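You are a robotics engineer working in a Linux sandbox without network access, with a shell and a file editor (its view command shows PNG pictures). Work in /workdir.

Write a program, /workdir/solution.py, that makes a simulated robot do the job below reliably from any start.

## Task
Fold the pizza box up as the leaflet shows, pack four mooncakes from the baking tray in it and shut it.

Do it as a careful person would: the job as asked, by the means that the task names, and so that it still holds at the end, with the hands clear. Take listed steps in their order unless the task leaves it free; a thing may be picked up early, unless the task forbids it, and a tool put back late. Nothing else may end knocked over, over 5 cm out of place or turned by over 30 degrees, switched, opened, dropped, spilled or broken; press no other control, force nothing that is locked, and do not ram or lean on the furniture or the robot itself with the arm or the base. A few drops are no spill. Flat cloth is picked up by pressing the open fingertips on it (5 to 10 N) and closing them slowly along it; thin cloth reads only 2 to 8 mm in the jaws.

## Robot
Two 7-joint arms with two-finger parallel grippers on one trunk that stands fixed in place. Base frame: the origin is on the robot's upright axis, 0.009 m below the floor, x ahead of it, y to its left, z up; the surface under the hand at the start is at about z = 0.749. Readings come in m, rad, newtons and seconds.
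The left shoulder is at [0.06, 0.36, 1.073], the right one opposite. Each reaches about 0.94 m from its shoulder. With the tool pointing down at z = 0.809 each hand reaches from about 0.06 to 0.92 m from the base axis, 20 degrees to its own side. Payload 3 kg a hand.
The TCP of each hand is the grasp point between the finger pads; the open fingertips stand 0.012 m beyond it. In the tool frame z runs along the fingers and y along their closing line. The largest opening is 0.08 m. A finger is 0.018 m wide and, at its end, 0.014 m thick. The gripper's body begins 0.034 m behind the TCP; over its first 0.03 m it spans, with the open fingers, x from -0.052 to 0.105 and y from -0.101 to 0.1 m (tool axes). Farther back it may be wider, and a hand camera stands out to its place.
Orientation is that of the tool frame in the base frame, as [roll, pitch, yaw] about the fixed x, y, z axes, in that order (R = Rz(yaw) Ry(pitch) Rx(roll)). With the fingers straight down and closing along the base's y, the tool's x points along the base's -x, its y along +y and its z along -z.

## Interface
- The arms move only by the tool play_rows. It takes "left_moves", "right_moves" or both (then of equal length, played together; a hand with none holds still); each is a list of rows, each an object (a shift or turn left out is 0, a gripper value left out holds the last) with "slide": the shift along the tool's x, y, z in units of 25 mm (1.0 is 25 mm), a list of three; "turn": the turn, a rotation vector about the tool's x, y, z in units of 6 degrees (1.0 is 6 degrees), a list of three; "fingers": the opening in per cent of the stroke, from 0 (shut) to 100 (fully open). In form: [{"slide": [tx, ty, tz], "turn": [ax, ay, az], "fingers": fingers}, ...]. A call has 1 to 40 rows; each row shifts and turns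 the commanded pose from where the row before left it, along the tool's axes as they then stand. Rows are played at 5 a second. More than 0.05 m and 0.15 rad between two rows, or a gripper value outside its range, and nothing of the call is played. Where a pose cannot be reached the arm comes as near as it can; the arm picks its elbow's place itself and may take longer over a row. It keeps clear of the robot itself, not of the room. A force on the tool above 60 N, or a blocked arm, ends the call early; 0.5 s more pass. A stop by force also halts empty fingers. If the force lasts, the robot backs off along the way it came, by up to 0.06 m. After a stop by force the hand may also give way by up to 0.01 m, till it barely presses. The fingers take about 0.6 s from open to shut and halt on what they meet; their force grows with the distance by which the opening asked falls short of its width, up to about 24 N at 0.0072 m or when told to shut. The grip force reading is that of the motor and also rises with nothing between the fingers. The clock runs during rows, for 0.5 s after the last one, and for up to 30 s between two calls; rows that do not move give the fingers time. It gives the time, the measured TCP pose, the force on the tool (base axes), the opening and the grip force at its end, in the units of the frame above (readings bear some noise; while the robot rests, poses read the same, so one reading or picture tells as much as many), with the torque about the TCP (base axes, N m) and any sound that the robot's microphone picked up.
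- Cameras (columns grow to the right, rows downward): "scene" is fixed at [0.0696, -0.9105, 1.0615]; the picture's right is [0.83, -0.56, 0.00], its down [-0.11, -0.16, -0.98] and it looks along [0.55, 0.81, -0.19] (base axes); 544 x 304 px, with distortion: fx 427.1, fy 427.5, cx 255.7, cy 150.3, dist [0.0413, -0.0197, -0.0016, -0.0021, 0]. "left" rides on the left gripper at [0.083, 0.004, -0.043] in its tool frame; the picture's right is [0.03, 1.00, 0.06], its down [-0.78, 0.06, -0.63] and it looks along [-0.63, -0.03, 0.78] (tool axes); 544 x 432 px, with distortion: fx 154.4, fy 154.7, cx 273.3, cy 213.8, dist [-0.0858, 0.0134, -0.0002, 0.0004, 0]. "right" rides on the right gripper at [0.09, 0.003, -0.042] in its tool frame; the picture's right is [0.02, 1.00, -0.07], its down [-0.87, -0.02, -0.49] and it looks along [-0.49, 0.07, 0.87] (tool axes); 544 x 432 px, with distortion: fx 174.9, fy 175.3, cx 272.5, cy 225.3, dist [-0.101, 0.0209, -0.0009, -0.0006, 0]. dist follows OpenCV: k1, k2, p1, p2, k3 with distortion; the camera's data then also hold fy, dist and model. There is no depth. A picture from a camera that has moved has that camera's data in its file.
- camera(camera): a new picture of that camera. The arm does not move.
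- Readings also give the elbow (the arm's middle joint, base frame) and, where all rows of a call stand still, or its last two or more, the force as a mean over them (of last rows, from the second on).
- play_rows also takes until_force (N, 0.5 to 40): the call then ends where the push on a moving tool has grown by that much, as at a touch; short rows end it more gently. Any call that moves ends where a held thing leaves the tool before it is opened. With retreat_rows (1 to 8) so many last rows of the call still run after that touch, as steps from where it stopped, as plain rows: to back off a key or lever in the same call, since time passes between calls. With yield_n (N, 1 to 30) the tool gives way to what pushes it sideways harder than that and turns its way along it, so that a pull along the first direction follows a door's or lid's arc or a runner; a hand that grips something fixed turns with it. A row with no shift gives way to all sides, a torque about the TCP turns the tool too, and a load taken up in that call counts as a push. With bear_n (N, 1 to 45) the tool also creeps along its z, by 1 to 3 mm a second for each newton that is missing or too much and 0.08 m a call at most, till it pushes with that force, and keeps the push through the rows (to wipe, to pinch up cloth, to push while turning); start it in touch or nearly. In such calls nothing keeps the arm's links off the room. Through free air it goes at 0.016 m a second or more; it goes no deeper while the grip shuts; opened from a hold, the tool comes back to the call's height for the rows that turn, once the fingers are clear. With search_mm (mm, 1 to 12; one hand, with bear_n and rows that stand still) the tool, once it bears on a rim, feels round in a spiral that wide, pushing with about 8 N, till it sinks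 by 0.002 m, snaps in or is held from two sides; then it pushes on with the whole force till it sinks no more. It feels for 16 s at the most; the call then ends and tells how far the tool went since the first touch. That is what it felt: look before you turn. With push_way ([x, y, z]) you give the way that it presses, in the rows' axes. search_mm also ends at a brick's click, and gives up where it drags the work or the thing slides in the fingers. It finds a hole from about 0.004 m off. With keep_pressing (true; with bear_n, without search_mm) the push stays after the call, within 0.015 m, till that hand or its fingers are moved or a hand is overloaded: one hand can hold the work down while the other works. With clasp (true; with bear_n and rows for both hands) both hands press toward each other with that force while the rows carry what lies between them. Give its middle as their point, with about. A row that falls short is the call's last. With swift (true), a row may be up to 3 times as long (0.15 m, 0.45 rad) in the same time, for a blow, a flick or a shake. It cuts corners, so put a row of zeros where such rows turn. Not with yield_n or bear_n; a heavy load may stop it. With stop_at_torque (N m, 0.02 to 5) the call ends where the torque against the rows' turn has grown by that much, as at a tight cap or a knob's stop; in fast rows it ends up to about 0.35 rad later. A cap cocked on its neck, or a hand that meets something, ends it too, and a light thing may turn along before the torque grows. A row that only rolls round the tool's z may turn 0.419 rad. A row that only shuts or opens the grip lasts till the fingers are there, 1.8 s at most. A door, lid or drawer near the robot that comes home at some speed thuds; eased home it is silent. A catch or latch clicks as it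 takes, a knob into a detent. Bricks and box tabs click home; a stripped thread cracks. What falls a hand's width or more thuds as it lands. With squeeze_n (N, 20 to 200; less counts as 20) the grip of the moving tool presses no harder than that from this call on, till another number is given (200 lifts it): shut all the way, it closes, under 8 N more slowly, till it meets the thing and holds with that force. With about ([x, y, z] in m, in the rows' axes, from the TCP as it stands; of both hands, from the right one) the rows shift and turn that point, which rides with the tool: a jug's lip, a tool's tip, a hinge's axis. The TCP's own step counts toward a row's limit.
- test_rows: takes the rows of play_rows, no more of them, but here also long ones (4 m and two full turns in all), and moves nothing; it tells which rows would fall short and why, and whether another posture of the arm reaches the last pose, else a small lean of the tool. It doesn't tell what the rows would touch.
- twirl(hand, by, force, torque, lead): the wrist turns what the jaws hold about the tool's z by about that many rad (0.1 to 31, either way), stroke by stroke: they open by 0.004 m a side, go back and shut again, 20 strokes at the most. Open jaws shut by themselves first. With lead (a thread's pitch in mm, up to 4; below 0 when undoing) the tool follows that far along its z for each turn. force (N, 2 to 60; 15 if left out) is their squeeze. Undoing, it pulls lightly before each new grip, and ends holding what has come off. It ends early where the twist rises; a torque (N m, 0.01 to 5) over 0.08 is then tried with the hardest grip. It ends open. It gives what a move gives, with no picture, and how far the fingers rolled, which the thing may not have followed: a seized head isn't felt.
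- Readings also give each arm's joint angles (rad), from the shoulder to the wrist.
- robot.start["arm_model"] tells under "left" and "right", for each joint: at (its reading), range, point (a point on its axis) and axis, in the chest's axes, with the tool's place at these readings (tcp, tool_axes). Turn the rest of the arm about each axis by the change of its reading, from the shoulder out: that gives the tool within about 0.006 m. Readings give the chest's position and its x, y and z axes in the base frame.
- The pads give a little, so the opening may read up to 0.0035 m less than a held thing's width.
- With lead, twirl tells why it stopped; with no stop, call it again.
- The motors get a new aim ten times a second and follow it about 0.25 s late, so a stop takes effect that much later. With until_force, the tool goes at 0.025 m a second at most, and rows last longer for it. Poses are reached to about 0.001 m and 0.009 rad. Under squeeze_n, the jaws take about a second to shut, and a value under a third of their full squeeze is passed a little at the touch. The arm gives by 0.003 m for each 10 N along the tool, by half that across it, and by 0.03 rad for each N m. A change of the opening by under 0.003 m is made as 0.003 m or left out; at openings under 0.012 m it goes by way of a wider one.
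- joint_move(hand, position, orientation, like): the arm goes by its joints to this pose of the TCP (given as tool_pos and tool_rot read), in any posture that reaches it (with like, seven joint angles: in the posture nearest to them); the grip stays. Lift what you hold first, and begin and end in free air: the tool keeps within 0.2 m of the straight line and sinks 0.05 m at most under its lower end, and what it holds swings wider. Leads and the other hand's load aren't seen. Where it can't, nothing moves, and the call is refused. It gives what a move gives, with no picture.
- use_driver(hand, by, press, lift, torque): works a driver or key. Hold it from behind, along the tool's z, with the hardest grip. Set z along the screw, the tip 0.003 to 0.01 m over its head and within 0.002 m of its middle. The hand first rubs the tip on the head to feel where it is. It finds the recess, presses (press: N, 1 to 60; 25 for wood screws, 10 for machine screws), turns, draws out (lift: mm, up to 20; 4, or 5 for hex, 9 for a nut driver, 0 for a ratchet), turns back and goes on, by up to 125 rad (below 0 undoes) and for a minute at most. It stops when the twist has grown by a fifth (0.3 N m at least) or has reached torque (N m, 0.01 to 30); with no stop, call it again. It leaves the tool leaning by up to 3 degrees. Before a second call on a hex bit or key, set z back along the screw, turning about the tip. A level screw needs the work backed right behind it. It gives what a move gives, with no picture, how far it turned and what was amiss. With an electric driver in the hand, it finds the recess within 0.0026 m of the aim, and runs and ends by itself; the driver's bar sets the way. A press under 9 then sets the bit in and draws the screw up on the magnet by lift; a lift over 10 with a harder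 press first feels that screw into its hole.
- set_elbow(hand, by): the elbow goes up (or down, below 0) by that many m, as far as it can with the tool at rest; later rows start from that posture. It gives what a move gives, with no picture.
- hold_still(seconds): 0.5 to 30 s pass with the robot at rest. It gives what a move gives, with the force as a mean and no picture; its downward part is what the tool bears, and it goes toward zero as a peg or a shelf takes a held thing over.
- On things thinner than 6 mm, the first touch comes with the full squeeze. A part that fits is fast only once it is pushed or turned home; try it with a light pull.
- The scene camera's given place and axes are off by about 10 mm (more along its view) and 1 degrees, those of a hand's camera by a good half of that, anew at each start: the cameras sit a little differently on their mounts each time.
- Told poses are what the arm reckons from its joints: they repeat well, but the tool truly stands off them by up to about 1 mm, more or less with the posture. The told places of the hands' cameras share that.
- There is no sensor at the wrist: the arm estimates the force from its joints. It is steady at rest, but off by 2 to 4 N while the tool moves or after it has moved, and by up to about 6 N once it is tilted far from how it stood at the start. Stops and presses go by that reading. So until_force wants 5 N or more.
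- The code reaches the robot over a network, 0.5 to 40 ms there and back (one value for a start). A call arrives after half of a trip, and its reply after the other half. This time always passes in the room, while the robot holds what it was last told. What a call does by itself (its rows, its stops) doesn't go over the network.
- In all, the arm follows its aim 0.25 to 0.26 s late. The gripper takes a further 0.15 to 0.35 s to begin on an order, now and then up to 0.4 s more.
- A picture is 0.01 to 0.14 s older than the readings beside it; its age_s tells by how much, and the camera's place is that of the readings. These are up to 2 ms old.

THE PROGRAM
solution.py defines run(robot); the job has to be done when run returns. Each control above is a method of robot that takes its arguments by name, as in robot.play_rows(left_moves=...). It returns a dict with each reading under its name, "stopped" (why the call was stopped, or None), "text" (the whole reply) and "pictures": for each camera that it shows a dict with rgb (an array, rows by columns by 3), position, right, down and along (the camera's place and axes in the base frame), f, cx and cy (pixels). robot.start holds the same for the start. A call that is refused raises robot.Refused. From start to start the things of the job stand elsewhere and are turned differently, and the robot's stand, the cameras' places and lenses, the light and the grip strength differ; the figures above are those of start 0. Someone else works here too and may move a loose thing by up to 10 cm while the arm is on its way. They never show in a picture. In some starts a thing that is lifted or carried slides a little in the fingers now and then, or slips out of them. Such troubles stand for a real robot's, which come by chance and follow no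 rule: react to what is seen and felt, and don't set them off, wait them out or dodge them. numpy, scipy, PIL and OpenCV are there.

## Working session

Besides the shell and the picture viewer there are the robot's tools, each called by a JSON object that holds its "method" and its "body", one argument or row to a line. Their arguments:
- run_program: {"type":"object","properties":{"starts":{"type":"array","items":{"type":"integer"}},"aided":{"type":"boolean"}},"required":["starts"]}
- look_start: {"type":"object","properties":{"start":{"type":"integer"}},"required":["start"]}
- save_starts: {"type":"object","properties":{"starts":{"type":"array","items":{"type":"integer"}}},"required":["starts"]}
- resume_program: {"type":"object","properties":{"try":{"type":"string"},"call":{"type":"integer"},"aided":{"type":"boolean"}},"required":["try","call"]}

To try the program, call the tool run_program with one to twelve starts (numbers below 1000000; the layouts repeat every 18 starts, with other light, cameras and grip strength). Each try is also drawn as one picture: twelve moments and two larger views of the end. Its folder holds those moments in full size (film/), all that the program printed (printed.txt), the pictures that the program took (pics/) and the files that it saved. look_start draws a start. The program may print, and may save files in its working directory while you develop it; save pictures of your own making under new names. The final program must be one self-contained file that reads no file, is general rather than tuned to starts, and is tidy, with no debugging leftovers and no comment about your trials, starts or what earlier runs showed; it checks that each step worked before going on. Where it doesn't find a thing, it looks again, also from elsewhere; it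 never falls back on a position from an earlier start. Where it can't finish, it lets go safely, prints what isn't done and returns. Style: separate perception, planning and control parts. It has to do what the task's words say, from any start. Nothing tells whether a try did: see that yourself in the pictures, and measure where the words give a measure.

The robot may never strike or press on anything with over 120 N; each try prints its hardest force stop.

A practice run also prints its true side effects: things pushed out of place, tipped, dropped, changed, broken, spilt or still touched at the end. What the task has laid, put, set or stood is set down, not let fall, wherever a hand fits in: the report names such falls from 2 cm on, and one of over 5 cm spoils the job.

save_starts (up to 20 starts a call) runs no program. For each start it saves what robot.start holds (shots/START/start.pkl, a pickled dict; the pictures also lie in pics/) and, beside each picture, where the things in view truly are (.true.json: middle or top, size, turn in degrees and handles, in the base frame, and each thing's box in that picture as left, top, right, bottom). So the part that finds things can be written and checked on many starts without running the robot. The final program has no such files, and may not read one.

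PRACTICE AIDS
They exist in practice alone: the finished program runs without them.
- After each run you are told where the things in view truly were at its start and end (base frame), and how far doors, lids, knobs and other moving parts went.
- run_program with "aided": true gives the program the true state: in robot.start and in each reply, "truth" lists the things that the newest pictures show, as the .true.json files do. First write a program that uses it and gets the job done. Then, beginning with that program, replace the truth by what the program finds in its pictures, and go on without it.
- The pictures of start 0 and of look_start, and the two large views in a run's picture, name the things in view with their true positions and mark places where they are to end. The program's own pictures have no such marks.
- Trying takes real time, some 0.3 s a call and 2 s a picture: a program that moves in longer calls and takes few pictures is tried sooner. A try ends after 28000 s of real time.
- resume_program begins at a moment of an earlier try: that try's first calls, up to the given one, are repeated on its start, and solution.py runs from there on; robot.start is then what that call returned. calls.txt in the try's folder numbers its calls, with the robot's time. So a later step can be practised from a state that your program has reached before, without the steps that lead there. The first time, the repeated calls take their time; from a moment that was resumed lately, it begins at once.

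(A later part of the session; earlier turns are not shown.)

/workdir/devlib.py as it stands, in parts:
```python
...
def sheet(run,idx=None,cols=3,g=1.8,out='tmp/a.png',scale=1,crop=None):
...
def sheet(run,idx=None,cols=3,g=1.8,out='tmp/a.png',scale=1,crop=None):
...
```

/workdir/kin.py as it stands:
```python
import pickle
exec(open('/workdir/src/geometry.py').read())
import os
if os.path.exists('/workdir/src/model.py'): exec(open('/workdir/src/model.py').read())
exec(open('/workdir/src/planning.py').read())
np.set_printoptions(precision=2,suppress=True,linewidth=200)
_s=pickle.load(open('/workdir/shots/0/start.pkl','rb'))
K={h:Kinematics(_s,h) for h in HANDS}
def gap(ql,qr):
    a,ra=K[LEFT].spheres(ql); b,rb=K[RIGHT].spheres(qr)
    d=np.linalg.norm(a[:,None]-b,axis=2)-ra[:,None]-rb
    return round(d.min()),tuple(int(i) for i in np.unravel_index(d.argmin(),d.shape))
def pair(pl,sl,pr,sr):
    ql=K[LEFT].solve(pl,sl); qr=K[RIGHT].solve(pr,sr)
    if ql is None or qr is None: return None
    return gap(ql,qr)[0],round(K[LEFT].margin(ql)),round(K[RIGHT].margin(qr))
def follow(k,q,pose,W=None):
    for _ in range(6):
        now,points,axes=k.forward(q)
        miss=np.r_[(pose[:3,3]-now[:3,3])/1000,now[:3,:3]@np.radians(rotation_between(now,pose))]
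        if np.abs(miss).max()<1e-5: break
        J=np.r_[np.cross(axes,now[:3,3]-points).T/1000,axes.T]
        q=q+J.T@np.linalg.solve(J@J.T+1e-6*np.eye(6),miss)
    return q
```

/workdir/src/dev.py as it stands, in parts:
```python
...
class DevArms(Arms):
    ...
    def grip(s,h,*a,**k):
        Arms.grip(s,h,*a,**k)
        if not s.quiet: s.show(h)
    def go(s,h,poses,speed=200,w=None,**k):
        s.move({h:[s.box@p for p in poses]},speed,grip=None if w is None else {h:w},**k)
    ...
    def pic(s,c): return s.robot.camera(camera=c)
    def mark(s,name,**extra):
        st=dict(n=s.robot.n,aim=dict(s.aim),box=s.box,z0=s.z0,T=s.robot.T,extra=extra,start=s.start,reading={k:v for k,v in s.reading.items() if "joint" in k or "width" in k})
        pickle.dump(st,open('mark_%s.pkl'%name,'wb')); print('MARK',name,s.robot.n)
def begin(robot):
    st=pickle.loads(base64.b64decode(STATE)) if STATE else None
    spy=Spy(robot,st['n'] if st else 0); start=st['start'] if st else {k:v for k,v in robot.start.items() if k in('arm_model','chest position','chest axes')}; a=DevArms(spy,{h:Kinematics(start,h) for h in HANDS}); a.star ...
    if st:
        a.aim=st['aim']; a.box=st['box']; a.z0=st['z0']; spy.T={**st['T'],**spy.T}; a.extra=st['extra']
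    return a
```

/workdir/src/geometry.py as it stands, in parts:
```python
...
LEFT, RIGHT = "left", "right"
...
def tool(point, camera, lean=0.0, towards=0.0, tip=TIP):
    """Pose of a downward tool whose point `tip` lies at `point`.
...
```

```bash
cd /workdir && cat src/planning.py src/dev.py mk.py dry.py devlib.py; cat tmp/steps.py; cat tmp/e2.py
```

```text
# ---------------------------------------------------------------------------
# Planning
# ---------------------------------------------------------------------------

FOREARM = ((290, 0, 57), (230, 0, 55), (180, 50, 42), (140, 78, 30), (110, 84, 30), (80, 88, 32),
           (50, 92, 34), (0, 80, 52), (0, 35, 52), (0, 0, 50))
HAND = ([(0, 0, -245, 48), (0, 0, -210, 48), (0, 0, -175, 48), (0, 0, -135, 46), (60, 0, -125, 28),
         (-35, 0, -60, 22), (-35, 0, -85, 22), (55, 0, -65, 15), (88, 0, -50, 20)]
        + [(0, y, z, radius) for y in (-78, -39, 0, 39, 78) for z, radius in ((-57, 24), (-90, 27))])


class Kinematics:
    """One arm's joints, from the model that the robot tells."""

    def __init__(self, start, hand):
        model = start["arm_model"][hand]
        chest = shift(*np.multiply(start["chest position"], 1000.0))
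        chest[:3, :3] = np.transpose(start["chest axes"])
        self.side = 1.0 if hand == LEFT else -1.0
        self.home = np.array(model["at"])
        self.limits = np.array(model["range"])
        self.points = apply(chest, np.multiply(model["point"], 1000.0))
        self.axes = np.array(model["axis"]) @ chest[:3, :3].T
        self.tool = chest @ shift(*np.multiply(model["tcp"], 1000.0))
        self.tool[:3, :3] = chest[:3, :3] @ np.transpose(model["tool_axes"])

    def forward(self, joints):
        """Tool pose, and a point on and the direction of each joint's axis."""
        turns = Rotation.from_rotvec(self.axes * (joints - self.home)[:, None]).as_matrix()
        pose, points, axes = np.eye(4), [], []
        for point, axis, rotation in zip(self.points, self.axes, turns):
            points.append(apply(pose, point))
            axes.append(pose[:3, :3] @ axis)
            step = shift(*(point - rotation @ point))
            step[:3, :3] = rotation
            pose = pose @ step
        return pose @ self.tool, np.array(points), np.array(axes)

    def swivel(self, points):
        """Angle by which the elbow is swung outward about the line from shoulder to wrist."""
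        line = points[4] - points[0]
        line /= np.linalg.norm(line)
        outward = np.cross((0.0, 0.0, 1.0), line)
        elbow = points[3] - points[0]
        return np.degrees(np.arctan2(self.side * elbow @ outward, elbow @ np.cross(line, outward)))

    def solve(self, pose, swivel, seed=None):
        """Joint angles for a tool pose and an elbow swivel, or None."""
        if seed is None:
            reach = pose[:3, 3] - 207.0 * pose[:3, 2] - self.points[0]
            bearing = np.degrees(np.arctan2(reach[1], reach[0]))
            roll = wrap(self.side * (yaw_of(pose) - bearing) - 135.0) - 45.0
            seed = np.radians([-self.side * bearing - swivel, 10.0 + 0.7 * swivel, swivel, 115.0,
                               -0.5 * swivel, 50.0, roll])
        joints = np.array(seed, float)
        for _ in range(40):
            now, points, axes = self.forward(joints)
            miss = np.r_[(pose[:3, 3] - now[:3, 3]) / 300.0,
                         now[:3, :3] @ np.radians(rotation_between(now, pose))]
            jacobian = np.r_[np.cross(axes, now[:3, 3] - points).T / 300.0, axes.T]
            swing = np.radians(swivel - self.swivel(points))
            if np.abs(miss).max() < 1e-4 and abs(swing) < 0.01:
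                joints[6] = (joints[6] - self.limits[6].mean() + np.pi) % (2 * np.pi) + self.limits[6].mean() - np.pi
                return joints
            side = self.side * np.cross(points[3] - points[0], points[4] - points[0])
            side *= np.linalg.norm(points[4] - points[0]) / (side @ side)
            row = np.r_[np.cross(axes[:3], points[3] - points[:3]) @ side, np.zeros(4)]
            system = np.r_[jacobian, [row]]
            step = np.linalg.solve(system.T @ system + 1e-4 * np.eye(7), system.T @ np.r_[miss, swing])
            joints += step * min(1.0, 0.5 / np.abs(step).max())
        return None

    def margin(self, joints):
        """Least distance of a joint from its ends."""
        return np.degrees(min((joints - self.limits[:, 0]).min(), (self.limits[:, 1] - joints).min()))

    def spheres(self, joints):
        """Middles and radii of balls that fill the arm and its hand."""
        pose, points, axes = self.forward(joints)
        shoulder, upper, elbow, wrist = points[[0, 2, 3, 4]]
        along, inward = -self.side * axes[4], -self.side * axes[5]
        balls = [(shoulder + share * (upper - shoulder), 60.0) for share in (0.4, 0.6, 0.8)]
        balls += [(elbow + offset * axes[3], 56.0) for offset in (-58.0, 0.0, 58.0)]
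        balls += [(wrist - back * along + offset * inward, radius) for back, offset, radius in FOREARM]
        balls += [(apply(pose, place), radius) for *place, radius in HAND]
        return np.array([middle for middle, _ in balls]), np.array([radius for _, radius in balls])
import pickle, base64
np.set_printoptions(precision=1,suppress=True,linewidth=200)
NAMES={'left side':'LS','right side':'RS','left front ear':'LFE','right front ear':'RFE','front wall':'FW','wall top':'WT','inner wall':'IW','left back ear':'LBE','right back ear':'RBE','back wall':'BW','lid':'LID','left lid wing':'LW','right lid wing':'RW','lid flap':'FL'}
class Spy:
    def __init__(s,robot,n0=0):
        s._r=robot; s.n=n0; s.T={}; s.live=set(); s.P=[]; s.start=robot.start; s.Refused=robot.Refused; s.last=robot.start; s._u(robot.start)
    def _u(s,r):
        if 'truth' in r:
            s.live=set(); s.cakes=[t for t in r['truth'] if t['name']=='mooncake']
            for t in r['truth']:
                k=t['name'].replace('pizza box ',''); s.T[k]=t; s.live.add(k)
    def __getattr__(s,name):
        f=getattr(s._r,name)
        def g(**kw):
            s.n+=1; r=f(**kw); s._u(r)
            if name=='camera':
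                r['state']=s.last; r['n']=s.n; s.P.append(r); pickle.dump(r,open('P%03d.pkl'%(len(s.P)-1),'wb'))
            elif 'left_tool_pos' in r: s.last=r
            return r
        return g
class DevArms(Arms):
    box=np.eye(4); z0=749.1; quiet=False
    def truebox(s):
        T=s.robot.T; c=np.array(T['pizza box']['centre'])*1000
        loc={'back wall':(86.6,0),'front wall':(-86.6,0),'left side':(0,81.6),'right side':(0,-81.6)}
        Rb=turn('z',T['pizza box']['yaw']+90)[:3,:3]
        est=[c]+[np.array(T[k]['pivot'])*1000-Rb@[*v,0] for k,v in loc.items() if k in s.robot.live]
        o=np.mean([e for e in est if np.linalg.norm(e-c)<2.5],0)
        return flat_pose(o[0],o[1],s.z0,T['pizza box']['yaw']+90)
    def frame(s):
        s.box=s.truebox(); return s.box
    def ang(s):
        T=s.robot.T
        if 'pizza box' not in T: return ''
        b=T['pizza box']; d=apply(inverse(s.box),np.array(b['centre'])*1000)
        return '#%.0f,%.0f,%.0f y%.0f t%s '%(*d,wrap(b['yaw']+90-yaw_of(s.box)),b['tilt'])+' '.join(f"{v}{'' if k in s.robot.live else '~'}{T[k]['now']:.0f}" for k,v in NAMES.items() if k in T and abs(T[k]['now'])>1.5)
    def show(s,h):
        B=s.box[:3,:3].T; f=lambda v,n=0:','.join(f'{x:.{n}f}' for x in v)
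        ex=[l[:150] for l in s.reading['text'].split('\n') if l and not l.startswith(('time','left_','right_','chest','left joints','right joints'))]
        print(s.robot.n,h[0],f(apply(inverse(s.box)@s.pose(h),TIP)),'e',f(B@s.lag(h),1),'F',f(B@s.force(h)),'w%.0f'%s.opening(h),s.ang(),*ex)
    def move(s,paths,*a,**k):
        try: Arms.move(s,paths,*a,**k)
        except Failed: 
            for h in paths: s.show(h)
            raise
        if not s.quiet:
            for h in paths: s.show(h)
    def grip(s,h,*a,**k):
        Arms.grip(s,h,*a,**k)
        if not s.quiet: s.show(h)
    def go(s,h,poses,speed=200,w=None,**k):
        s.move({h:[s.box@p for p in poses]},speed,grip=None if w is None else {h:w},**k)
    def rel(s,h,v,speed=200,w=None,**k):
        s.go(h,[shift(*v)@inverse(s.box)@s.aim[h]],speed,w,**k)
    def jump(s,h,pose,sw=None,w=None):
        q=s.quiet; s.quiet=True
        s.move({h:s.way_to(h,s.box@pose)},grip=None if w is None else {h:w}); s.quiet=q
        if sw is not None: s.swing_elbow(h,sw); s.post(h)
    def post(s,h):
        K=s.kinematics[h]; print(s.robot.n,h[0],'posture',np.round(s.joints(h),2).tolist(),'sw %.0f'%K.swivel(K.forward(s.joints(h))[1]),'lag',s.lag(h))
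    def pic(s,c): return s.robot.camera(camera=c)
    def mark(s,name,**extra):
        st=dict(n=s.robot.n,aim=dict(s.aim),box=s.box,z0=s.z0,T=s.robot.T,extra=extra,start=s.start,reading={k:v for k,v in s.reading.items() if "joint" in k or "width" in k})
        pickle.dump(st,open('mark_%s.pkl'%name,'wb')); print('MARK',name,s.robot.n)
def begin(robot):
    st=pickle.loads(base64.b64decode(STATE)) if STATE else None
    spy=Spy(robot,st['n'] if st else 0); start=st['start'] if st else {k:v for k,v in robot.start.items() if k in('arm_model','chest position','chest axes')}; a=DevArms(spy,{h:Kinematics(start,h) for h in HANDS}); a.start=start
    if st:
        a.aim=st['aim']; a.box=st['box']; a.z0=st['z0']; spy.T={**st['T'],**spy.T}; a.extra=st['extra']
    return a
#!/usr/bin/env python3
"""mk.py exp.py [run mark]  -> solution.py for an experiment"""
import sys,glob,base64,pickle,os
parts=[p for p in ['geometry','model','perception','planning','control','job','dev'] if os.path.exists(f'src/{p}.py')]
src='\n\n'.join(open(f'src/{p}.py').read() for p in parts)
st=''
if len(sys.argv)>2:
    f=glob.glob(f'runs/{int(sys.argv[2]):03d}_*/mark_{sys.argv[3]}.pkl')[0]; b=open(f,'rb').read(); st=base64.b64encode(b).decode()
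    import pickletools
    ns={'__name__':'solution'}
    try: print('resume',f.split('/')[1],pickle.loads(b)['n'])
    except Exception as e: print(e)
open('solution.py','w').write(src+f'\nSTATE={st!r}\n'+open(sys.argv[1]).read())
compile(open('solution.py').read(),'s','exec')
"""dry run of solution.py on a kinematic mock: prints arm clearance and joint margins per call"""
import sys,os,base64,io,contextlib
from kin import *
import kin
class Mock:
    class Refused(Exception): pass
    def __init__(s,reading,n=0,z0=749.1,verbose=True):
        s.q={h:np.array(reading[h+'_joint angles']) for h in HANDS}; s.w={h:reading[h+'_gripper_width'] for h in HANDS}
        s.aim={h:K[h].forward(s.q[h])[0] for h in HANDS}; s.n=n; s.z0=z0; s.log=[]; s.verbose=verbose
        s.start={**kin._s,**s.reply()}
    def reply(s):
        r=dict(time=0,stopped=None,text='',pictures={})
        for h in HANDS:
            r[h+'_tool_pos']=s.aim[h][:3,3]/1000; r[h+'_tool_rot']=Rotation.from_matrix(s.aim[h][:3,:3]).as_euler('xyz')
            r[h+'_ft_force']=[0,0,0]; r[h+'_gripper_width']=s.w[h]; r[h+'_joint angles']=list(s.q[h]); r[h+'_finger_force']=0
        return r
    def play_rows(s,**kw):
        s.n+=1; hs=[h for h in HANDS if h+'_moves' in kw]; g=(999,); m=(999,); low=999; tr=999; err=0
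        for i in range(len(kw[hs[0]+'_moves'])):
            for h in hs:
                row=kw[h+'_moves'][i]; d=shift(*np.multiply(row.get('slide',[0,0,0]),25)); d[:3,:3]=Rotation.from_rotvec(np.radians(np.multiply(row.get('turn',[0,0,0]),6))).as_matrix()
                s.aim[h]=s.aim[h]@d; s.q[h]=follow(K[h],s.q[h],s.aim[h])
                err=max(err,np.linalg.norm(K[h].forward(s.q[h])[0][:3,3]-s.aim[h][:3,3]))
                if 'fingers' in row: s.w[h]=row['fingers']*0.0008
                mm=np.degrees(np.minimum(s.q[h]-K[h].limits[:,0],K[h].limits[:,1]-s.q[h])); m=min(m,(round(mm.min()),h[0]+str(mm.argmin()+1)))
                c,r=K[h].spheres(s.q[h]); tr=min(tr,(np.hypot(c[3:,0],c[3:,1])-r[3:]).min())
                low=min(low,apply(s.aim[h],[(0,100,-34),(0,-100,-34),(105,0,-34),(-52,0,-43)])[:,2].min()-s.z0)
            g=min(g,gap(s.q[LEFT],s.q[RIGHT]))
        s.log.append((s.n,g,m,low,tr,err))
        if s.verbose and (s.verbose>1 or g[0]<35 or m[0]<12 or low<8 or tr<100 or err>1): print(s.n,''.join(h[0] for h in hs),'gap',g,'margin',m,'low %.0f trunk %.0f err %.0f'%(low,tr,err),'sw',[round(K[h].swivel(K[h].forward(s.q[h])[1])) for h in HANDS],*([s.q[h] for h in hs] if s.verbose>2 else []),file=sys.stderr)
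        return s.reply()
    def joint_move(s,hand,position,orientation,like): s.n+=1; s.q[hand]=np.array(like); return s.reply()
    def hold_still(s,**k): s.n+=1; return s.reply()
    def camera(s,**k): s.n+=1; return dict(pictures={})
if __name__=='__main__':
    ns={}; exec(open('/workdir/solution.py').read(),ns)
    st=pickle.loads(base64.b64decode(ns['STATE'])) if ns['STATE'] else None
    m=Mock(st['reading'] if st else kin._s,st['n'] if st else 0,verbose=len(sys.argv))
    if st: m.aim=dict(st['aim'])
    os.makedirs('/tmp/dry',exist_ok=True); os.chdir('/tmp/dry')
    with contextlib.redirect_stdout(io.StringIO()): ns['run'](m)
    print('dry ok',m.n)
import pickle,numpy as np,cv2
from PIL import Image
def project(pic,P):
    P=np.asarray(P,float); d=P-np.asarray(pic['position'])
    x=d@np.asarray(pic['right']);y=d@np.asarray(pic['down']);z=d@np.asarray(pic['along'])
    z=np.maximum(z,1e-4)
    x=x/z;y=y/z;k1,k2,p1,p2,k3=pic['dist'];r2=x*x+y*y
    g=1+k1*r2+k2*r2**2+k3*r2**3
    xd=x*g+2*p1*x*y+p2*(r2+2*x*x);yd=y*g+p1*(r2+2*y*y)+2*p2*x*y
    return np.stack([pic['f']*xd+pic['cx'],pic['fy']*yd+pic['cy']],-1)
def rect(pic,o,ex,ey,xr,yr,res):
    X,Y=np.meshgrid(np.arange(xr[0],xr[1],res),np.arange(yr[1],yr[0],-res))
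    P=np.asarray(o)+X[...,None]*ex+Y[...,None]*ey
    uv=project(pic,P).astype('float32')
    return cv2.remap(pic['rgb'],uv[...,0],uv[...,1],cv2.INTER_CUBIC)
def save(a,f,g=1.0): Image.fromarray(np.clip(a*g,0,255).astype('uint8')).save(f)
def sheet(run,idx=None,cols=3,g=1.8,out='tmp/a.png',scale=1,crop=None):
    import glob
    P=pickle.load(open(glob.glob(f'runs/{run:03d}_*/P.pkl')[0],'rb'))
    ims=[]
    for i,p in enumerate(P):
        if idx is not None and i not in idx: continue
        (c,pic),=p['pictures'].items(); a=pic['rgb']
        if c!='scene': a=a[::-1,::-1]
        b=np.zeros((432,544,3),'uint8'); b[:a.shape[0]]=np.clip(a*g,0,255)
        if crop: b=b[crop[1]:crop[3],crop[0]:crop[2]].copy()
        if scale!=1: b=cv2.resize(b,None,fx=scale,fy=scale,interpolation=cv2.INTER_CUBIC if scale>1 else cv2.INTER_AREA)
        cv2.putText(b,str(i)+' '+str(p.get('tag','')),(5,15),0,0.5,(255,255,0)); ims.append(b)
    while len(ims)%cols: ims.append(ims[0]*0)
    save(np.vstack([np.hstack(ims[i:i+cols]) for i in range(0,len(ims),cols)]),out)
    return P
def load(run):
    import glob
    return [pickle.load(open(f,'rb')) for f in sorted(glob.glob(f'runs/{run:03d}_*/P[0-9]*.pkl'))]
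def sheet(run,idx=None,cols=3,g=1.8,out='tmp/a.png',scale=1,crop=None):
    P=load(run); ims=[]
    for i,p in enumerate(P):
        if idx is not None and i not in idx: continue
        (c,pic),=p['pictures'].items(); a=pic['rgb']
        if c!='scene': a=a[::-1,::-1]
        b=np.zeros((432,544,3),'uint8'); b[:a.shape[0]]=np.clip(a*g,0,255)
        if crop: b=b[crop[1]:crop[3],crop[0]:crop[2]].copy()
        if scale!=1: b=cv2.resize(b,None,fx=scale,fy=scale,interpolation=cv2.INTER_CUBIC if scale>1 else cv2.INTER_AREA)
        cv2.putText(b,str(i),(5,15),0,0.5,(255,255,0)); ims.append(b)
    while len(ims)%cols: ims.append(ims[0]*0)
    save(np.vstack([np.hstack(ims[i:i+cols]) for i in range(0,len(ims),cols)]),out)
    return P
def ear(sx,sy,th,ph,s=38,r=22):
    u=np.array([0,sy*cos(th),sin(th)]); n=np.array([0,-sy*sin(th),cos(th)]); e=np.array([sx,0,0])
    p=np.array([sx*83.2,sy*81.6,1.5])+r*u+s*(cos(ph)*e+sin(ph)*n)
    m=-sin(ph)*e+cos(ph)*n
    m2=m[:2]/np.linalg.norm(m[:2]); off=1.5+9*abs(m2[0])+14*abs(m2[1])
    return (p[0]-off*m2[0],p[1]-off*m2[1],p[2]-4)
def HOLD(ang=90,z=0): return shift(0,81.6,1.5+z)@turn('x',ang-90)@shift(0,-81.6,-1.5)@tool((53,81.6,16),0,20,0)
def sides(a):
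    S=lambda y,z:tool((50,y,z),0,tip=(0,-30,12))
    a.go(RIGHT,[S(135,2)]+[S(81.6+48*cos(t)+1.5*sin(t),max(2,48*sin(t)-8)) for t in (10,15,25,35,45,55,65,75,80)],50)
    a.grip(RIGHT,24)
    a.go(RIGHT,[HOLD(90,23),HOLD()],60)
    a.grip(RIGHT,0)
    a.grip(LEFT,50)
    a.go(RIGHT,[HOLD(90,-2)],40)
    O=lambda y,z,lean=0:tool((-20,y,z),180,10,180,tip=(0,14,12))
    a.rel(LEFT,(0,-25,8),100)
    a.rel(LEFT,(0,-10,35),100)
    a.go(LEFT,[O(-140,65)],w=0)
    a.go(LEFT,[O(-135,12)])
    Q=lambda t,r=36:O(-81.6-r*cos(t)-1.5*sin(t),1.5+r*sin(t)-1.5*cos(t))
    a.go(LEFT,[O(-122,16),O(-105,32),Q(90),Q(110),Q(125),Q(140,38),Q(155,40),Q(170,42)],60); a.show(LEFT)
    a.robot.hold_still(seconds=4)
    a.go(LEFT,[Q(140),Q(125),Q(100),O(-110,35)],80); a.show(LEFT)
def ears(a):
    a.go(LEFT,[tool((-120,-130,25),180,10,180)])
    a.go(LEFT,[tool(ear(-1,-1,75,ph),180,10,180) for ph in range(-15,106,15)],60); a.show(LEFT)
    a.go(LEFT,[tool(ear(-1,-1,75,ph),180,10,180) for ph in range(90,20,-20)],100)
    a.rel(LEFT,(0,0,60))
    a.go(LEFT,[tool((-120,110,80),180,15,180),tool((-120,110,22),180,15,180)])
    a.go(LEFT,[tool(ear(-1,1,90,ph),180,15,180) for ph in range(0,106,15)],60)
    a.go(LEFT,[tool(ear(-1,1,90,ph),180,15,180) for ph in range(90,20,-20)],100)
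    a.rel(LEFT,(0,0,60)); a.pic('left'); a.show(LEFT)
def wall(a):
    a.box=a.box@shift(x=60)
    def lifted(h): return shift(0,81.6,h)@turn('x',np.degrees(np.arcsin(0.9*h/163)))@shift(0,-81.6,0)
    Y=40
    F=lambda x,z:tool((x,Y,z),-90,35,180,tip=(0,25,12))
    def G(fw,ab):
        m=0.5*fw+0.5*ab
        return tool((-86.6-48*cos(fw)-6.9*cos(m)-26*cos(ab),Y,1.5+48*sin(fw)+6.9*sin(m)+26*sin(ab)),-90,90-ab,180,tip=(0,0,0))
    a.go(RIGHT,[shift(-60,0,0)@HOLD(80,10),HOLD(68,47)],60)
    a.jump(LEFT,lifted(47)@F(-205,60),w=50)
    a.go(LEFT,[lifted(47)@F(-205,-14)])
    a.pic('left')
    a.go(LEFT,[lifted(47)@F(-180,-14),lifted(47)@F(-177,0),lifted(47)@G(12,55)],40); a.show(LEFT)
    a.grip(LEFT,0); a.show(LEFT)
    a.move({LEFT:[a.box@lifted(47*(1-t))@G(12+28*t,55+7*t) for t in (.25,.5,.75,1)],RIGHT:[a.box@HOLD(68,47-49*t) for t in (.25,.5,.75,1)]},40); a.show(LEFT)
    a.go(LEFT,[G(40+50*t,62+38*t) for t in (.25,.5,.75,1)],40); a.show(LEFT)
    a.go(RIGHT,[HOLD(90,-2)],40)
    a.go(LEFT,[G(45+47*t,60+35*t) for t in (.75,.5,.25,0)],60)
    a.grip(LEFT,44)
    a.go(LEFT,[G(45,60)@shift(z=-45)],100); a.pic('left'); a.show(LEFT)
def ear(sx,sy,th,ph,s=38,r=22):
    u=np.array([0,sy*cos(th),sin(th)]); n=np.array([0,-sy*sin(th),cos(th)]); e=np.array([sx,0,0])
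    p=np.array([sx*83.2,sy*81.6,1.5])+r*u+s*(cos(ph)*e+sin(ph)*n)
    m=-sin(ph)*e+cos(ph)*n
    m2=m[:2]/np.linalg.norm(m[:2]); off=1.5+9*abs(m2[0])+14*abs(m2[1])
    return (p[0]-off*m2[0],p[1]-off*m2[1],p[2]-4)
def HOLD(ang=90,z=0): return shift(0,81.6,1.5+z)@turn('x',ang-90)@shift(0,-81.6,-1.5)@tool((53,81.6,16),0,20,0)
def sides(a):
    S=lambda y,z:tool((50,y,z),0,tip=(0,-30,12))
    a.go(RIGHT,[S(135,2)]+[S(81.6+48*cos(t)+1.5*sin(t),max(2,48*sin(t)-8)) for t in (10,15,25,35,45,55,65,75,80)],50)
    a.grip(RIGHT,24)
    a.go(RIGHT,[HOLD(90,23),HOLD()],60)
    a.grip(RIGHT,0)
    a.grip(LEFT,50)
    a.go(RIGHT,[HOLD(90,-2)],40)
    O=lambda y,z,lean=0:tool((-20,y,z),180,10,180,tip=(0,14,12))
    a.rel(LEFT,(0,-25,8),100)
    a.rel(LEFT,(0,-10,35),100)
    a.go(LEFT,[O(-140,65)],w=0)
    a.go(LEFT,[O(-135,12)])
    Q=lambda t,r=36:O(-81.6-r*cos(t)-1.5*sin(t),1.5+r*sin(t)-1.5*cos(t))
    a.go(LEFT,[O(-122,16),O(-105,32),Q(90),Q(110),Q(125),Q(140,38),Q(155,40),Q(170,42)],60); a.show(LEFT)
    a.robot.hold_still(seconds=4)
    a.go(LEFT,[Q(140),Q(125),Q(100),O(-110,35)],80); a.show(LEFT)
def ears(a):
    a.go(LEFT,[tool((-120,-130,25),180,10,180)])
    a.go(LEFT,[tool(ear(-1,-1,75,ph),180,10,180) for ph in range(-15,106,15)],60); a.show(LEFT)
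    a.go(LEFT,[tool(ear(-1,-1,75,ph),180,10,180) for ph in range(90,20,-20)],100)
    a.rel(LEFT,(0,0,60))
    a.go(LEFT,[tool((-120,110,80),180,15,180),tool((-120,110,22),180,15,180)])
    a.go(LEFT,[tool(ear(-1,1,90,ph),180,15,180) for ph in range(0,106,15)],60)
    a.go(LEFT,[tool(ear(-1,1,90,ph),180,15,180) for ph in range(90,20,-20)],100)
    a.rel(LEFT,(0,0,60)); a.pic('left'); a.show(LEFT)
def wall(a):
    a.box=a.box@shift(x=60)
    def lifted(h): return shift(0,81.6,h)@turn('x',np.degrees(np.arcsin(0.9*h/163)))@shift(0,-81.6,0)
    Y=40
    F=lambda x,z:tool((x,Y,z),-90,35,180,tip=(0,25,12))
    def G(fw,ab):
        m=0.5*fw+0.5*ab
        return tool((-86.6-48*cos(fw)-6.9*cos(m)-26*cos(ab),Y,1.5+48*sin(fw)+6.9*sin(m)+26*sin(ab)),-90,90-ab,180,tip=(0,0,0))
    a.go(RIGHT,[shift(-60,0,0)@HOLD(80,10),HOLD(68,47)],60)
    a.jump(LEFT,lifted(47)@F(-205,60),w=50)
    a.go(LEFT,[lifted(47)@F(-205,-14)])
    a.pic('left')
    a.go(LEFT,[lifted(47)@F(-180,-14),lifted(47)@F(-177,0),lifted(47)@G(12,55)],40); a.show(LEFT)
    a.grip(LEFT,0); a.show(LEFT)
    a.move({LEFT:[a.box@lifted(47*(1-t))@G(12+28*t,55+7*t) for t in (.25,.5,.75,1)],RIGHT:[a.box@HOLD(68,47-49*t) for t in (.25,.5,.75,1)]},40); a.show(LEFT)
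    a.go(LEFT,[G(40+50*t,62+38*t) for t in (.25,.5,.75,1)],40); a.show(LEFT)
    a.go(RIGHT,[HOLD(90,-2)],40)
    a.go(LEFT,[G(45+47*t,60+35*t) for t in (.75,.5,.25,0)],60)
    a.grip(LEFT,44)
    a.go(LEFT,[G(45,60)@shift(z=-45)],100); a.pic('left'); a.show(LEFT)
def run(robot):
    a=begin(robot); a.pic('left')
    C=lambda x,z:tool((x,10,z),-90,0,180)
    a.go(LEFT,[C(-72,32)],20)
    a.go(LEFT,[C(-75,30)],20,w=28)
    a.go(LEFT,[C(-76,20)],20)
    a.go(LEFT,[C(-78,10)],20)
    a.go(LEFT,[C(-82,10)],20)
    a.pic('left'); a.pic('right')
    a.grip(LEFT,0)
    a.pic('left'); a.pic('right'); a.mark('click')
    a.grip(LEFT,40)
    a.grip(RIGHT,30)
    a.pic('left'); a.pic('right'); a.mark('free')
```

```bash
cd /workdir && cat runs/032_start0/printed.txt; tail -30 runs/031_start0/solution.py; tail -22 runs/031_start0/printed.txt; ls runs/032_start0 runs/032_start0/*/; python3 -c "
from devlib import *
sheet(32,cols=3,scale=1)
"
```

```text
100 l -70,11,36 e 1.6,1.0,3.9 F 1,-0,5 w44 #2,-1,1 y1 t0 LS90 RS90 LFE90 RFE93 FW90 WT94 IW23 RBE-14
101 l -73,11,34 e 1.8,0.8,4.1 F 1,-1,6 w30 #1,-1,1 y0 t0 LS90 RS90 LFE90 RFE90 FW88 WT97 IW31 RBE-14
102 l -74,11,25 e 2.4,1.3,5.2 F 0,-0,8 w28 #1,-1,1 y0 t0 LS90 RS90 LFE90 RFE90 FW88 WT98 IW46 RBE-14
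103 l -76,11,14 e 2.2,0.8,3.6 F 3,0,5 w28 #1,-1,1 y0 t0 LS90 RS90 LFE90 RFE90 FW89 WT97 IW60 RBE-14
104 l -79,11,13 e 2.6,1.4,3.1 F 6,2,2 w29 #-0,1,1 y0 t0 LS90 RS90 LFE90 RFE90 FW89 WT97 IW62 RBE-14
107 l -80,11,14 e 2.1,1.1,3.5 F 1,1,4 w19 #-2,-0,2 y0 t0 LS90 RS90 LFE90 RFE90 FW90 WT82 IW82 RBE-14
MARK click 109
110 l -82,11,11 e 0.1,0.9,1.4 F 2,1,2 w40 #-1,-0,1 y0 t0 LS90 RS90 LFE90 RFE90 FW88 WT84 IW72 RBE-14
111 r 51,81,17 e -2.2,-0.6,2.6 F 0,-1,-1 w30 #-4,-0,1 y0 t0 LS89 RS90 LFE89 RFE90 FW88 WT84 IW69 RBE-14
MARK free 113
    def lifted(h): return shift(0,81.6,h)@turn('x',np.degrees(np.arcsin(0.9*h/163)))@shift(0,-81.6,0)
    Y=40
    F=lambda x,z:tool((x,Y,z),-90,35,180,tip=(0,25,12))
    def G(fw,ab):
        m=0.5*fw+0.5*ab
        return tool((-86.6-48*cos(fw)-6.9*cos(m)-26*cos(ab),Y,1.5+48*sin(fw)+6.9*sin(m)+26*sin(ab)),-90,90-ab,180,tip=(0,0,0))
    a.go(RIGHT,[shift(-60,0,0)@HOLD(80,10),HOLD(68,47)],60)
    a.jump(LEFT,lifted(47)@F(-205,60),w=50)
    a.go(LEFT,[lifted(47)@F(-205,-14)])
    a.pic('left')
    a.go(LEFT,[lifted(47)@F(-180,-14),lifted(47)@F(-177,0),lifted(47)@G(12,55)],40); a.show(LEFT)
    a.grip(LEFT,0); a.show(LEFT)
    a.move({LEFT:[a.box@lifted(47*(1-t))@G(12+28*t,55+7*t) for t in (.25,.5,.75,1)],RIGHT:[a.box@HOLD(68,47-49*t) for t in (.25,.5,.75,1)]},40); a.show(LEFT)
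    a.go(LEFT,[G(40+50*t,62+38*t) for t in (.25,.5,.75,1)],40); a.show(LEFT)
    a.go(RIGHT,[HOLD(90,-2)],40)
    a.go(LEFT,[G(45+47*t,60+35*t) for t in (.75,.5,.25,0)],60)
    a.grip(LEFT,44)
    a.go(LEFT,[G(45,60)@shift(z=-45)],100); a.pic('left'); a.show(LEFT)
def run(robot):
    a=begin(robot); a.quiet=True
    sides(a); a.mark('sides'); ears(a); a.mark('ears'); wall(a); a.mark('up')
    # outer corner of the leading finger
    D=lambda x,z,lean:tool((x,10,z),-90,lean,180,tip=(0,-36,12))
    T=lambda b,lean,d=44:D(-86.6+d*sin(b)-1.5*cos(b),49.5+d*cos(b)+1.5*sin(b),lean)
    a.go(LEFT,[D(-185,100,35),D(-170,65,35)],100)
    a.go(LEFT,[D(-86.6-92*cos(t),1.5+92*sin(t),35) for t in (45,60,75,90)],60); a.quiet=False
    for b,l in [(20,30),(45,20),(65,8),(78,0)]: a.go(LEFT,[T(b,l,44+b/15)],30)
    C=lambda x,z:tool((x,10,z),-90,0,180)
    for p in [(-69,56),(-69,53),(-69,50),(-69,45),(-69,38)]: a.go(LEFT,[C(*p)],20)
    a.pic('left'); a.pic('right'); a.mark('level')
61 l -19,-59,21 e 1.2,-4.7,11.0 F -10,-19,26 w0 #2,4,1 y-1 t0 LS91 RS142 RFE-7 RBE-7
63 l -20,-123,36 e -0.1,1.0,0.8 F -0,2,0 w0 #0,1,1 y0 t0 LS90 RS86 RFE-17 RBE-17
MARK sides 63
65 l -87,-47,29 e 0.1,1.0,1.2 F -3,0,1 w0 #1,1,1 y0 t0 LS90 RS91 RFE105 RBE-17
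72 l -125,78,80 e 0.0,0.0,0.7 F 0,0,-0 w0 #1,-0,1 y0 t0 LS89 RS86 LFE50 RFE51 RBE-17
MARK ears 72
77 l -147,35,63 e 0.4,0.5,0.7 F 0,-1,-1 w51 #2,1,29 y0 t14 LS54 RS84 LFE50 RFE51 FW10 WT5 IW4 RBE~-17
78 l -146,35,63 e 1.2,0.2,0.7 F 4,1,1 w3 #1,2,27 y0 t15 LS53 RS78 LFE50 RFE51 FW14 WT17 IW23 RBE~-17 BW3
79 l -134,40,51 e 0.0,0.2,1.1 F -0,-0,1 w3 #1,-2,4 y0 t1 LS67 RS71 LFE59 RFE62 FW36 WT11 IW14 RBE~-17
80 l -83,41,71 e 0.1,0.6,1.3 F -3,-1,-0 w3 #2,-1,3 y0 t1 LS67 RS71 LFE88 RFE89 FW87 WT5 IW7 RBE~-17
85 l -154,40,93 e 0.4,-0.1,0.6 F 1,-1,0 w44 #0,-0,1 y0 t0 LS90 RS73 LFE86 RFE69 FW41 WT5 IW8 RBE~-17
MARK up 85
88 l -104,10,76 e -0.3,0.3,1.3 F -3,-1,-1 w43 #1,-1,2 y0 t0 LS90 RS71 LFE90 RFE91 FW89 WT9 IW12 RBE~-17
89 l -89,10,73 e -1.2,0.2,1.3 F -5,-0,0 w43 #1,-1,2 y1 t0 LS89 RS73 LFE90 RFE97 FW91 WT22 IW22 RBE~-17
90 l -80,11,68 e -0.5,0.6,1.9 F -6,-0,2 w43 #2,-1,1 y1 t0 LS89 RS77 LFE90 RFE101 FW91 WT40 IW23 RBE~-17
91 l -75,11,64 e -0.4,1.1,2.5 F -5,2,5 w43 #2,-1,1 y1 t0 LS89 RS81 LFE90 RFE102 FW91 WT53 IW23 RBE-14
92 l -69,11,59 e -0.3,1.1,3.1 F -4,0,3 w43 #2,-1,1 y1 t0 LS89 RS84 LFE90 RFE100 FW91 WT60 IW24 RBE-14
93 l -69,11,55 e 0.5,1.2,2.4 F -3,1,4 w43 #2,-1,1 y1 t0 LS89 RS84 LFE90 RFE100 FW91 WT64 IW24 RBE-14
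94 l -68,11,54 e 0.6,1.4,3.5 F -2,-1,4 w43 #2,-1,1 y1 t0 LS89 RS85 LFE90 RFE99 FW91 WT67 IW24 RBE-14
95 l -68,11,48 e 0.5,1.1,3.4 F -1,0,5 w44 #2,-1,1 y1 t0 LS89 RS87 LFE90 RFE96 FW90 WT74 IW23 RBE-14
96 l -68,11,42 e 0.8,1.2,3.7 F -1,0,5 w44 #2,-1,1 y1 t0 LS89 RS89 LFE90 RFE94 FW90 WT86 IW22 RBE-14
MARK level 98
runs/032_start0:
P000.pkl
P001.pkl
P002.pkl
P003.pkl
P004.pkl
P005.pkl
P006.pkl
calls.txt
film
film.png
mark_click.pkl
mark_free.pkl
pics
printed.txt
solution.py

runs/032_start0/film/:
00_77s.png
01_83s.png
02_88s.png
03_94s.png
04_101s.png
05_107s.png
06_121s.png
07_128s.png
08_135s.png
09_143s.png
10_152s.png
11_159s.png

runs/032_start0/pics/:
130_right.json
130_right.png
131_left.json
131_left.png
138_left.json
138_left.png
139_right.json
139_right.png
141_left.json
141_left.png
142_right.json
142_right.png
145_left.json
145_left.png
146_right.json
146_right.png
```

View /workdir/tmp/a.png

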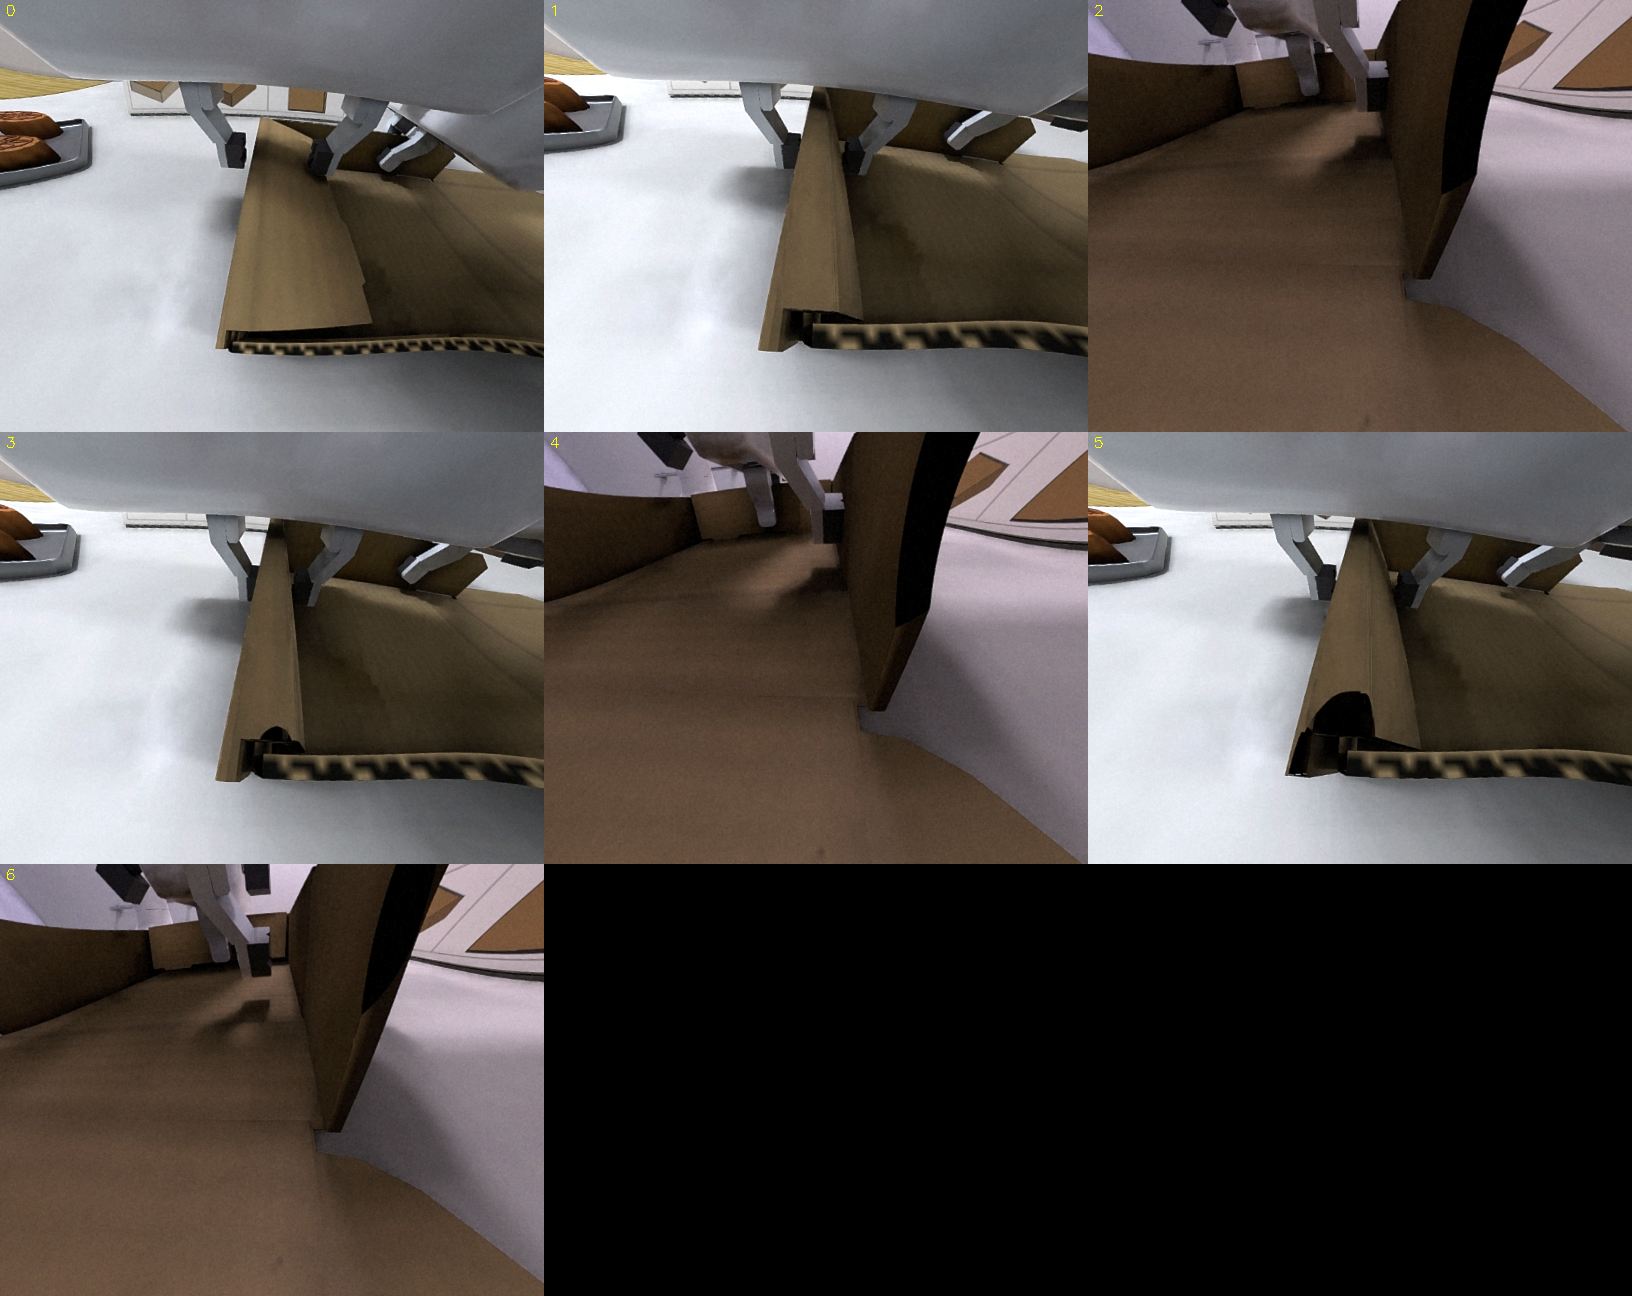

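View /workdir/start0/pics/000_scene.png

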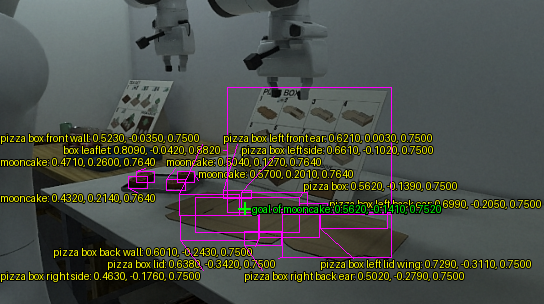

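```bash
cd /workdir && cat > tmp/e2.py <<'E'
def run(robot):
    a=begin(robot); a.pic('left')
    C=lambda x,z,l=0:tool((x,10,z),-90,l,180)
    a.go(LEFT,[C(-81,13)],20)
    for l in (3,6,9,12,6,0,-4,0):
        a.go(LEFT,[C(-82,13+abs(l)*0.15,l)],20)
    a.pic('left'); a.pic('right'); a.mark('click')
    a.grip(LEFT,40)
    a.pic('left'); a.pic('right'); a.mark('free')
E
./mk.py tmp/e2.py 32 click && python3 dry.py
```

```text
resume 032_start0 109
dry ok 124111 l gap (30, (25, 33)) margin (56, 'l2') low 59 trunk 169 err 0 sw [-1, 51]
117 l gap (31, (25, 33)) margin (56, 'l2') low 59 trunk 167 err 0 sw [-1, 51]
118 l gap (26, (25, 33)) margin (55, 'l2') low 53 trunk 161 err 0 sw [-2, 51]
119 l gap (31, (25, 33)) margin (56, 'l2') low 59 trunk 167 err 0 sw [-1, 51]
122 l gap (31, (25, 33)) margin (56, 'l2') low 59 trunk 167 err 0 sw [-1, 51]
```

{"method": "resume_program", "body": {
  "try": "032_start0",
  "call": 109,
  "aided": true
}}

```text
start 0: the program ran to its end; ended at 164 s after 15 calls; force stops 0; side effects: cake box left side is still touched; picture: runs/033_start0/film.png
truly, at the start (base frame, m): pizza box middle [0.562, -0.139, 0.75], turned -159.0 degrees; mooncake middle [0.57, 0.201, 0.764], turned 138.0 degrees; pizza box inside top [0.562, -0.141, 0.752], turned -159.0 degrees; mooncake middle [0.432, 0.214, 0.764], turned 69.0 degrees; mooncake middle [0.504, 0.127, 0.764], turned -104.0 degrees; mooncake middle [0.471, 0.26, 0.764], turned -56.0 degrees; pizza box left back ear middle [0.699, -0.205, 0.75], turned to 0.0 degrees (shut 90.0, open 0.0); pizza box back wall middle [0.601, -0.243, 0.75], turned to -0.0 degrees (shut 90.0, open 0.0); pizza box left side middle [0.661, -0.102, 0.75], turned to 0.0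 degrees (shut 90.0, open 0.0); box leaflet middle [0.809, -0.042, 0.882], turned -80.0 degrees; pizza box left lid wing middle [0.729, -0.311, 0.75], turned to 0.0 degrees (shut 90.0, open 0.0); pizza box lid middle [0.638, -0.342, 0.75], turned to 0.0 degrees (shut 90.0, open 0.0); pizza box right back ear middle [0.502, -0.279, 0.75], turned to 0.0 degrees (shut 90.0, open 0.0); pizza box right side middle [0.463, -0.176, 0.75], turned to 0.0 degrees (shut 90.0, open 0.0); pizza box left front ear middle [0.621, 0.003, 0.75], turned to -0.0 degrees (shut 90.0, open 0.0); pizza box front wall middle [0.523, -0.035, 0.75], turned to -0.0 degrees (shut 90.0, open 0.0)
truly, at the end (base frame, m): pizza box middle [0.486, -0.216, 0.75], turned -175.0 degrees; mooncake middle [0.57, 0.201, 0.764], turned 138.0 degrees; pizza box inside top [0.486, -0.218, 0.752], turned -175.0 degrees; mooncake middle [0.432, 0.214, 0.764], turned 69.0 degrees; mooncake middle [0.504, 0.127, 0.764], turned -104.0 degrees; mooncake middle [0.471, 0.26, 0.764], turned -56.0 degrees; pizza box front wall middle [0.477, -0.13, 0.775], turned to 89.5 degrees (shut 90.0, open 0.0); pizza box inner wall middle [0.478, -0.137, 0.776], turned to 98.3 degrees (shut 90.0, open 0.0); pizza box wall top middle [0.478, -0.133, 0.799], turned to 80.8 degrees (shut 90.0, open 0.0); pizza box left front ear middle [0.53, -0.128, 0.775], turned to 89.6 degrees (shut 90.0, open 0.0); pizza box left back ear middle [0.577, -0.318, 0.774], turned to 0.9 degrees (shut 90.0, open 0.0); pizza box left side middle [0.567, -0.209, 0.775], turned to 89.6 degrees (shut 90.0, open 0.0); pizza box right front ear middle [0.426, -0.138, 0.774], turned to 89.6 degrees (shut 90.0, open 0.0); pizza box back wall middle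 [0.496, -0.326, 0.75], turned to 0.0 degrees (shut 90.0, open 0.0); pizza box right side middle [0.404, -0.224, 0.775], turned to 90.1 degrees (shut 90.0, open 0.0); pizza box left lid wing middle [0.601, -0.426, 0.751], turned to 1.4 degrees (shut 90.0, open 0.0)
truly, parts that move: pizza box left back ear turns from 90 (shut) to 0 (open) degrees: 0 at the start, 0 to 0.9 on the way, 0.9 at the end; pizza box back wall turns from 90 (shut) to 0 (open) degrees: -0 at the start, -0 to 0.5 on the way, 0 at the end; pizza box left side turns from 90 (shut) to 0 (open) degrees: 0 at the start, 0 to 90 on the way, 89.6 at the end; pizza box left lid wing turns from 90 (shut) to 0 (open) degrees: 0 at the start, 0 to 1.4 on the way, 1.4 at the end; pizza box lid turns from 90 (shut) to 0 (open) degrees: 0 at the start, 0 to 0 on the way, 0 at the end; pizza box right back ear turns from 90 (shut) to 0 (open) degrees: 0 at the start, 0 to 0 on the way, 0 at the end; pizza box right side turns from 90 (shut) to 0 (open) degrees: 0 at the start, 0 to 90.2 on the way, 90.1 at the end; pizza box left front ear turns from 90 (shut) to 0 (open) degrees: -0 at the start, -0 to 90 on the way, 89.6 at the end
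111 l -80,11,14 e 0.4,0.7,1.4 F 0,1,2 w16 #-1,-0,2 y0 t0 LS90 RS90 LFE90 RFE90 FW90 WT75 IW94 RBE~-14
112 l -82,10,14 e 0.6,0.4,0.4 F 2,-1,-0 w10 #1,-1,1 y0 t0 LS90 RS90 LFE90 RFE90 FW90 WT71 IW109 RBE~-14
113 l -81,10,14 e 0.7,0.4,0.2 F 3,1,-1 w10 #0,-0,1 y0 t0 LS90 RS90 LFE90 RFE90 FW90 WT71 IW109 RBE~-14
114 l -81,10,14 e 1.0,0.5,0.1 F 3,1,-1 w11 #0,-0,1 y0 t0 LS89 RS90 LFE90 RFE90 FW90 WT70 IW110 RBE~-14
115 l -81,11,15 e 1.2,0.5,-0.0 F 4,-0,-1 w12 #0,-0,1 y0 t0 LS89 RS90 LFE90 RFE90 FW90 WT70 IW110 RBE~-14
116 l -82,11,14 e 0.3,0.7,0.3 F 2,0,-1 w10 #0,-0,1 y0 t0 LS90 RS90 LFE90 RFE90 FW90 WT79 IW102 RBE~-14
117 l -82,11,14 e -0.2,1.1,0.7 F -3,-1,0 w10 #1,0,1 y0 t0 LS90 RS90 LFE90 RFE90 FW90 WT81 IW100 RBE~-14 heard: click, click
118 l -82,11,15 e -0.4,0.6,1.4 F -5,-1,0 w10 #1,0,2 y0 t0 LS90 RS90 LFE90 RFE90 FW90 WT81 IW99 RBE~-14
119 l -82,11,14 e 0.4,0.6,0.7 F 0,-0,-0 w10 #1,-1,1 y0 t0 LS90 RS90 LFE90 RFE90 FW90 WT81 IW100 RBE~-14
MARK click 121
122 l -82,11,14 e 0.3,0.6,0.8 F -0,-0,0 w40 #1,0,1 y0 t0 LS90 RS90 LFE90 RFE90 FW90 WT81 IW98 RBE~-14
MARK free 124
```

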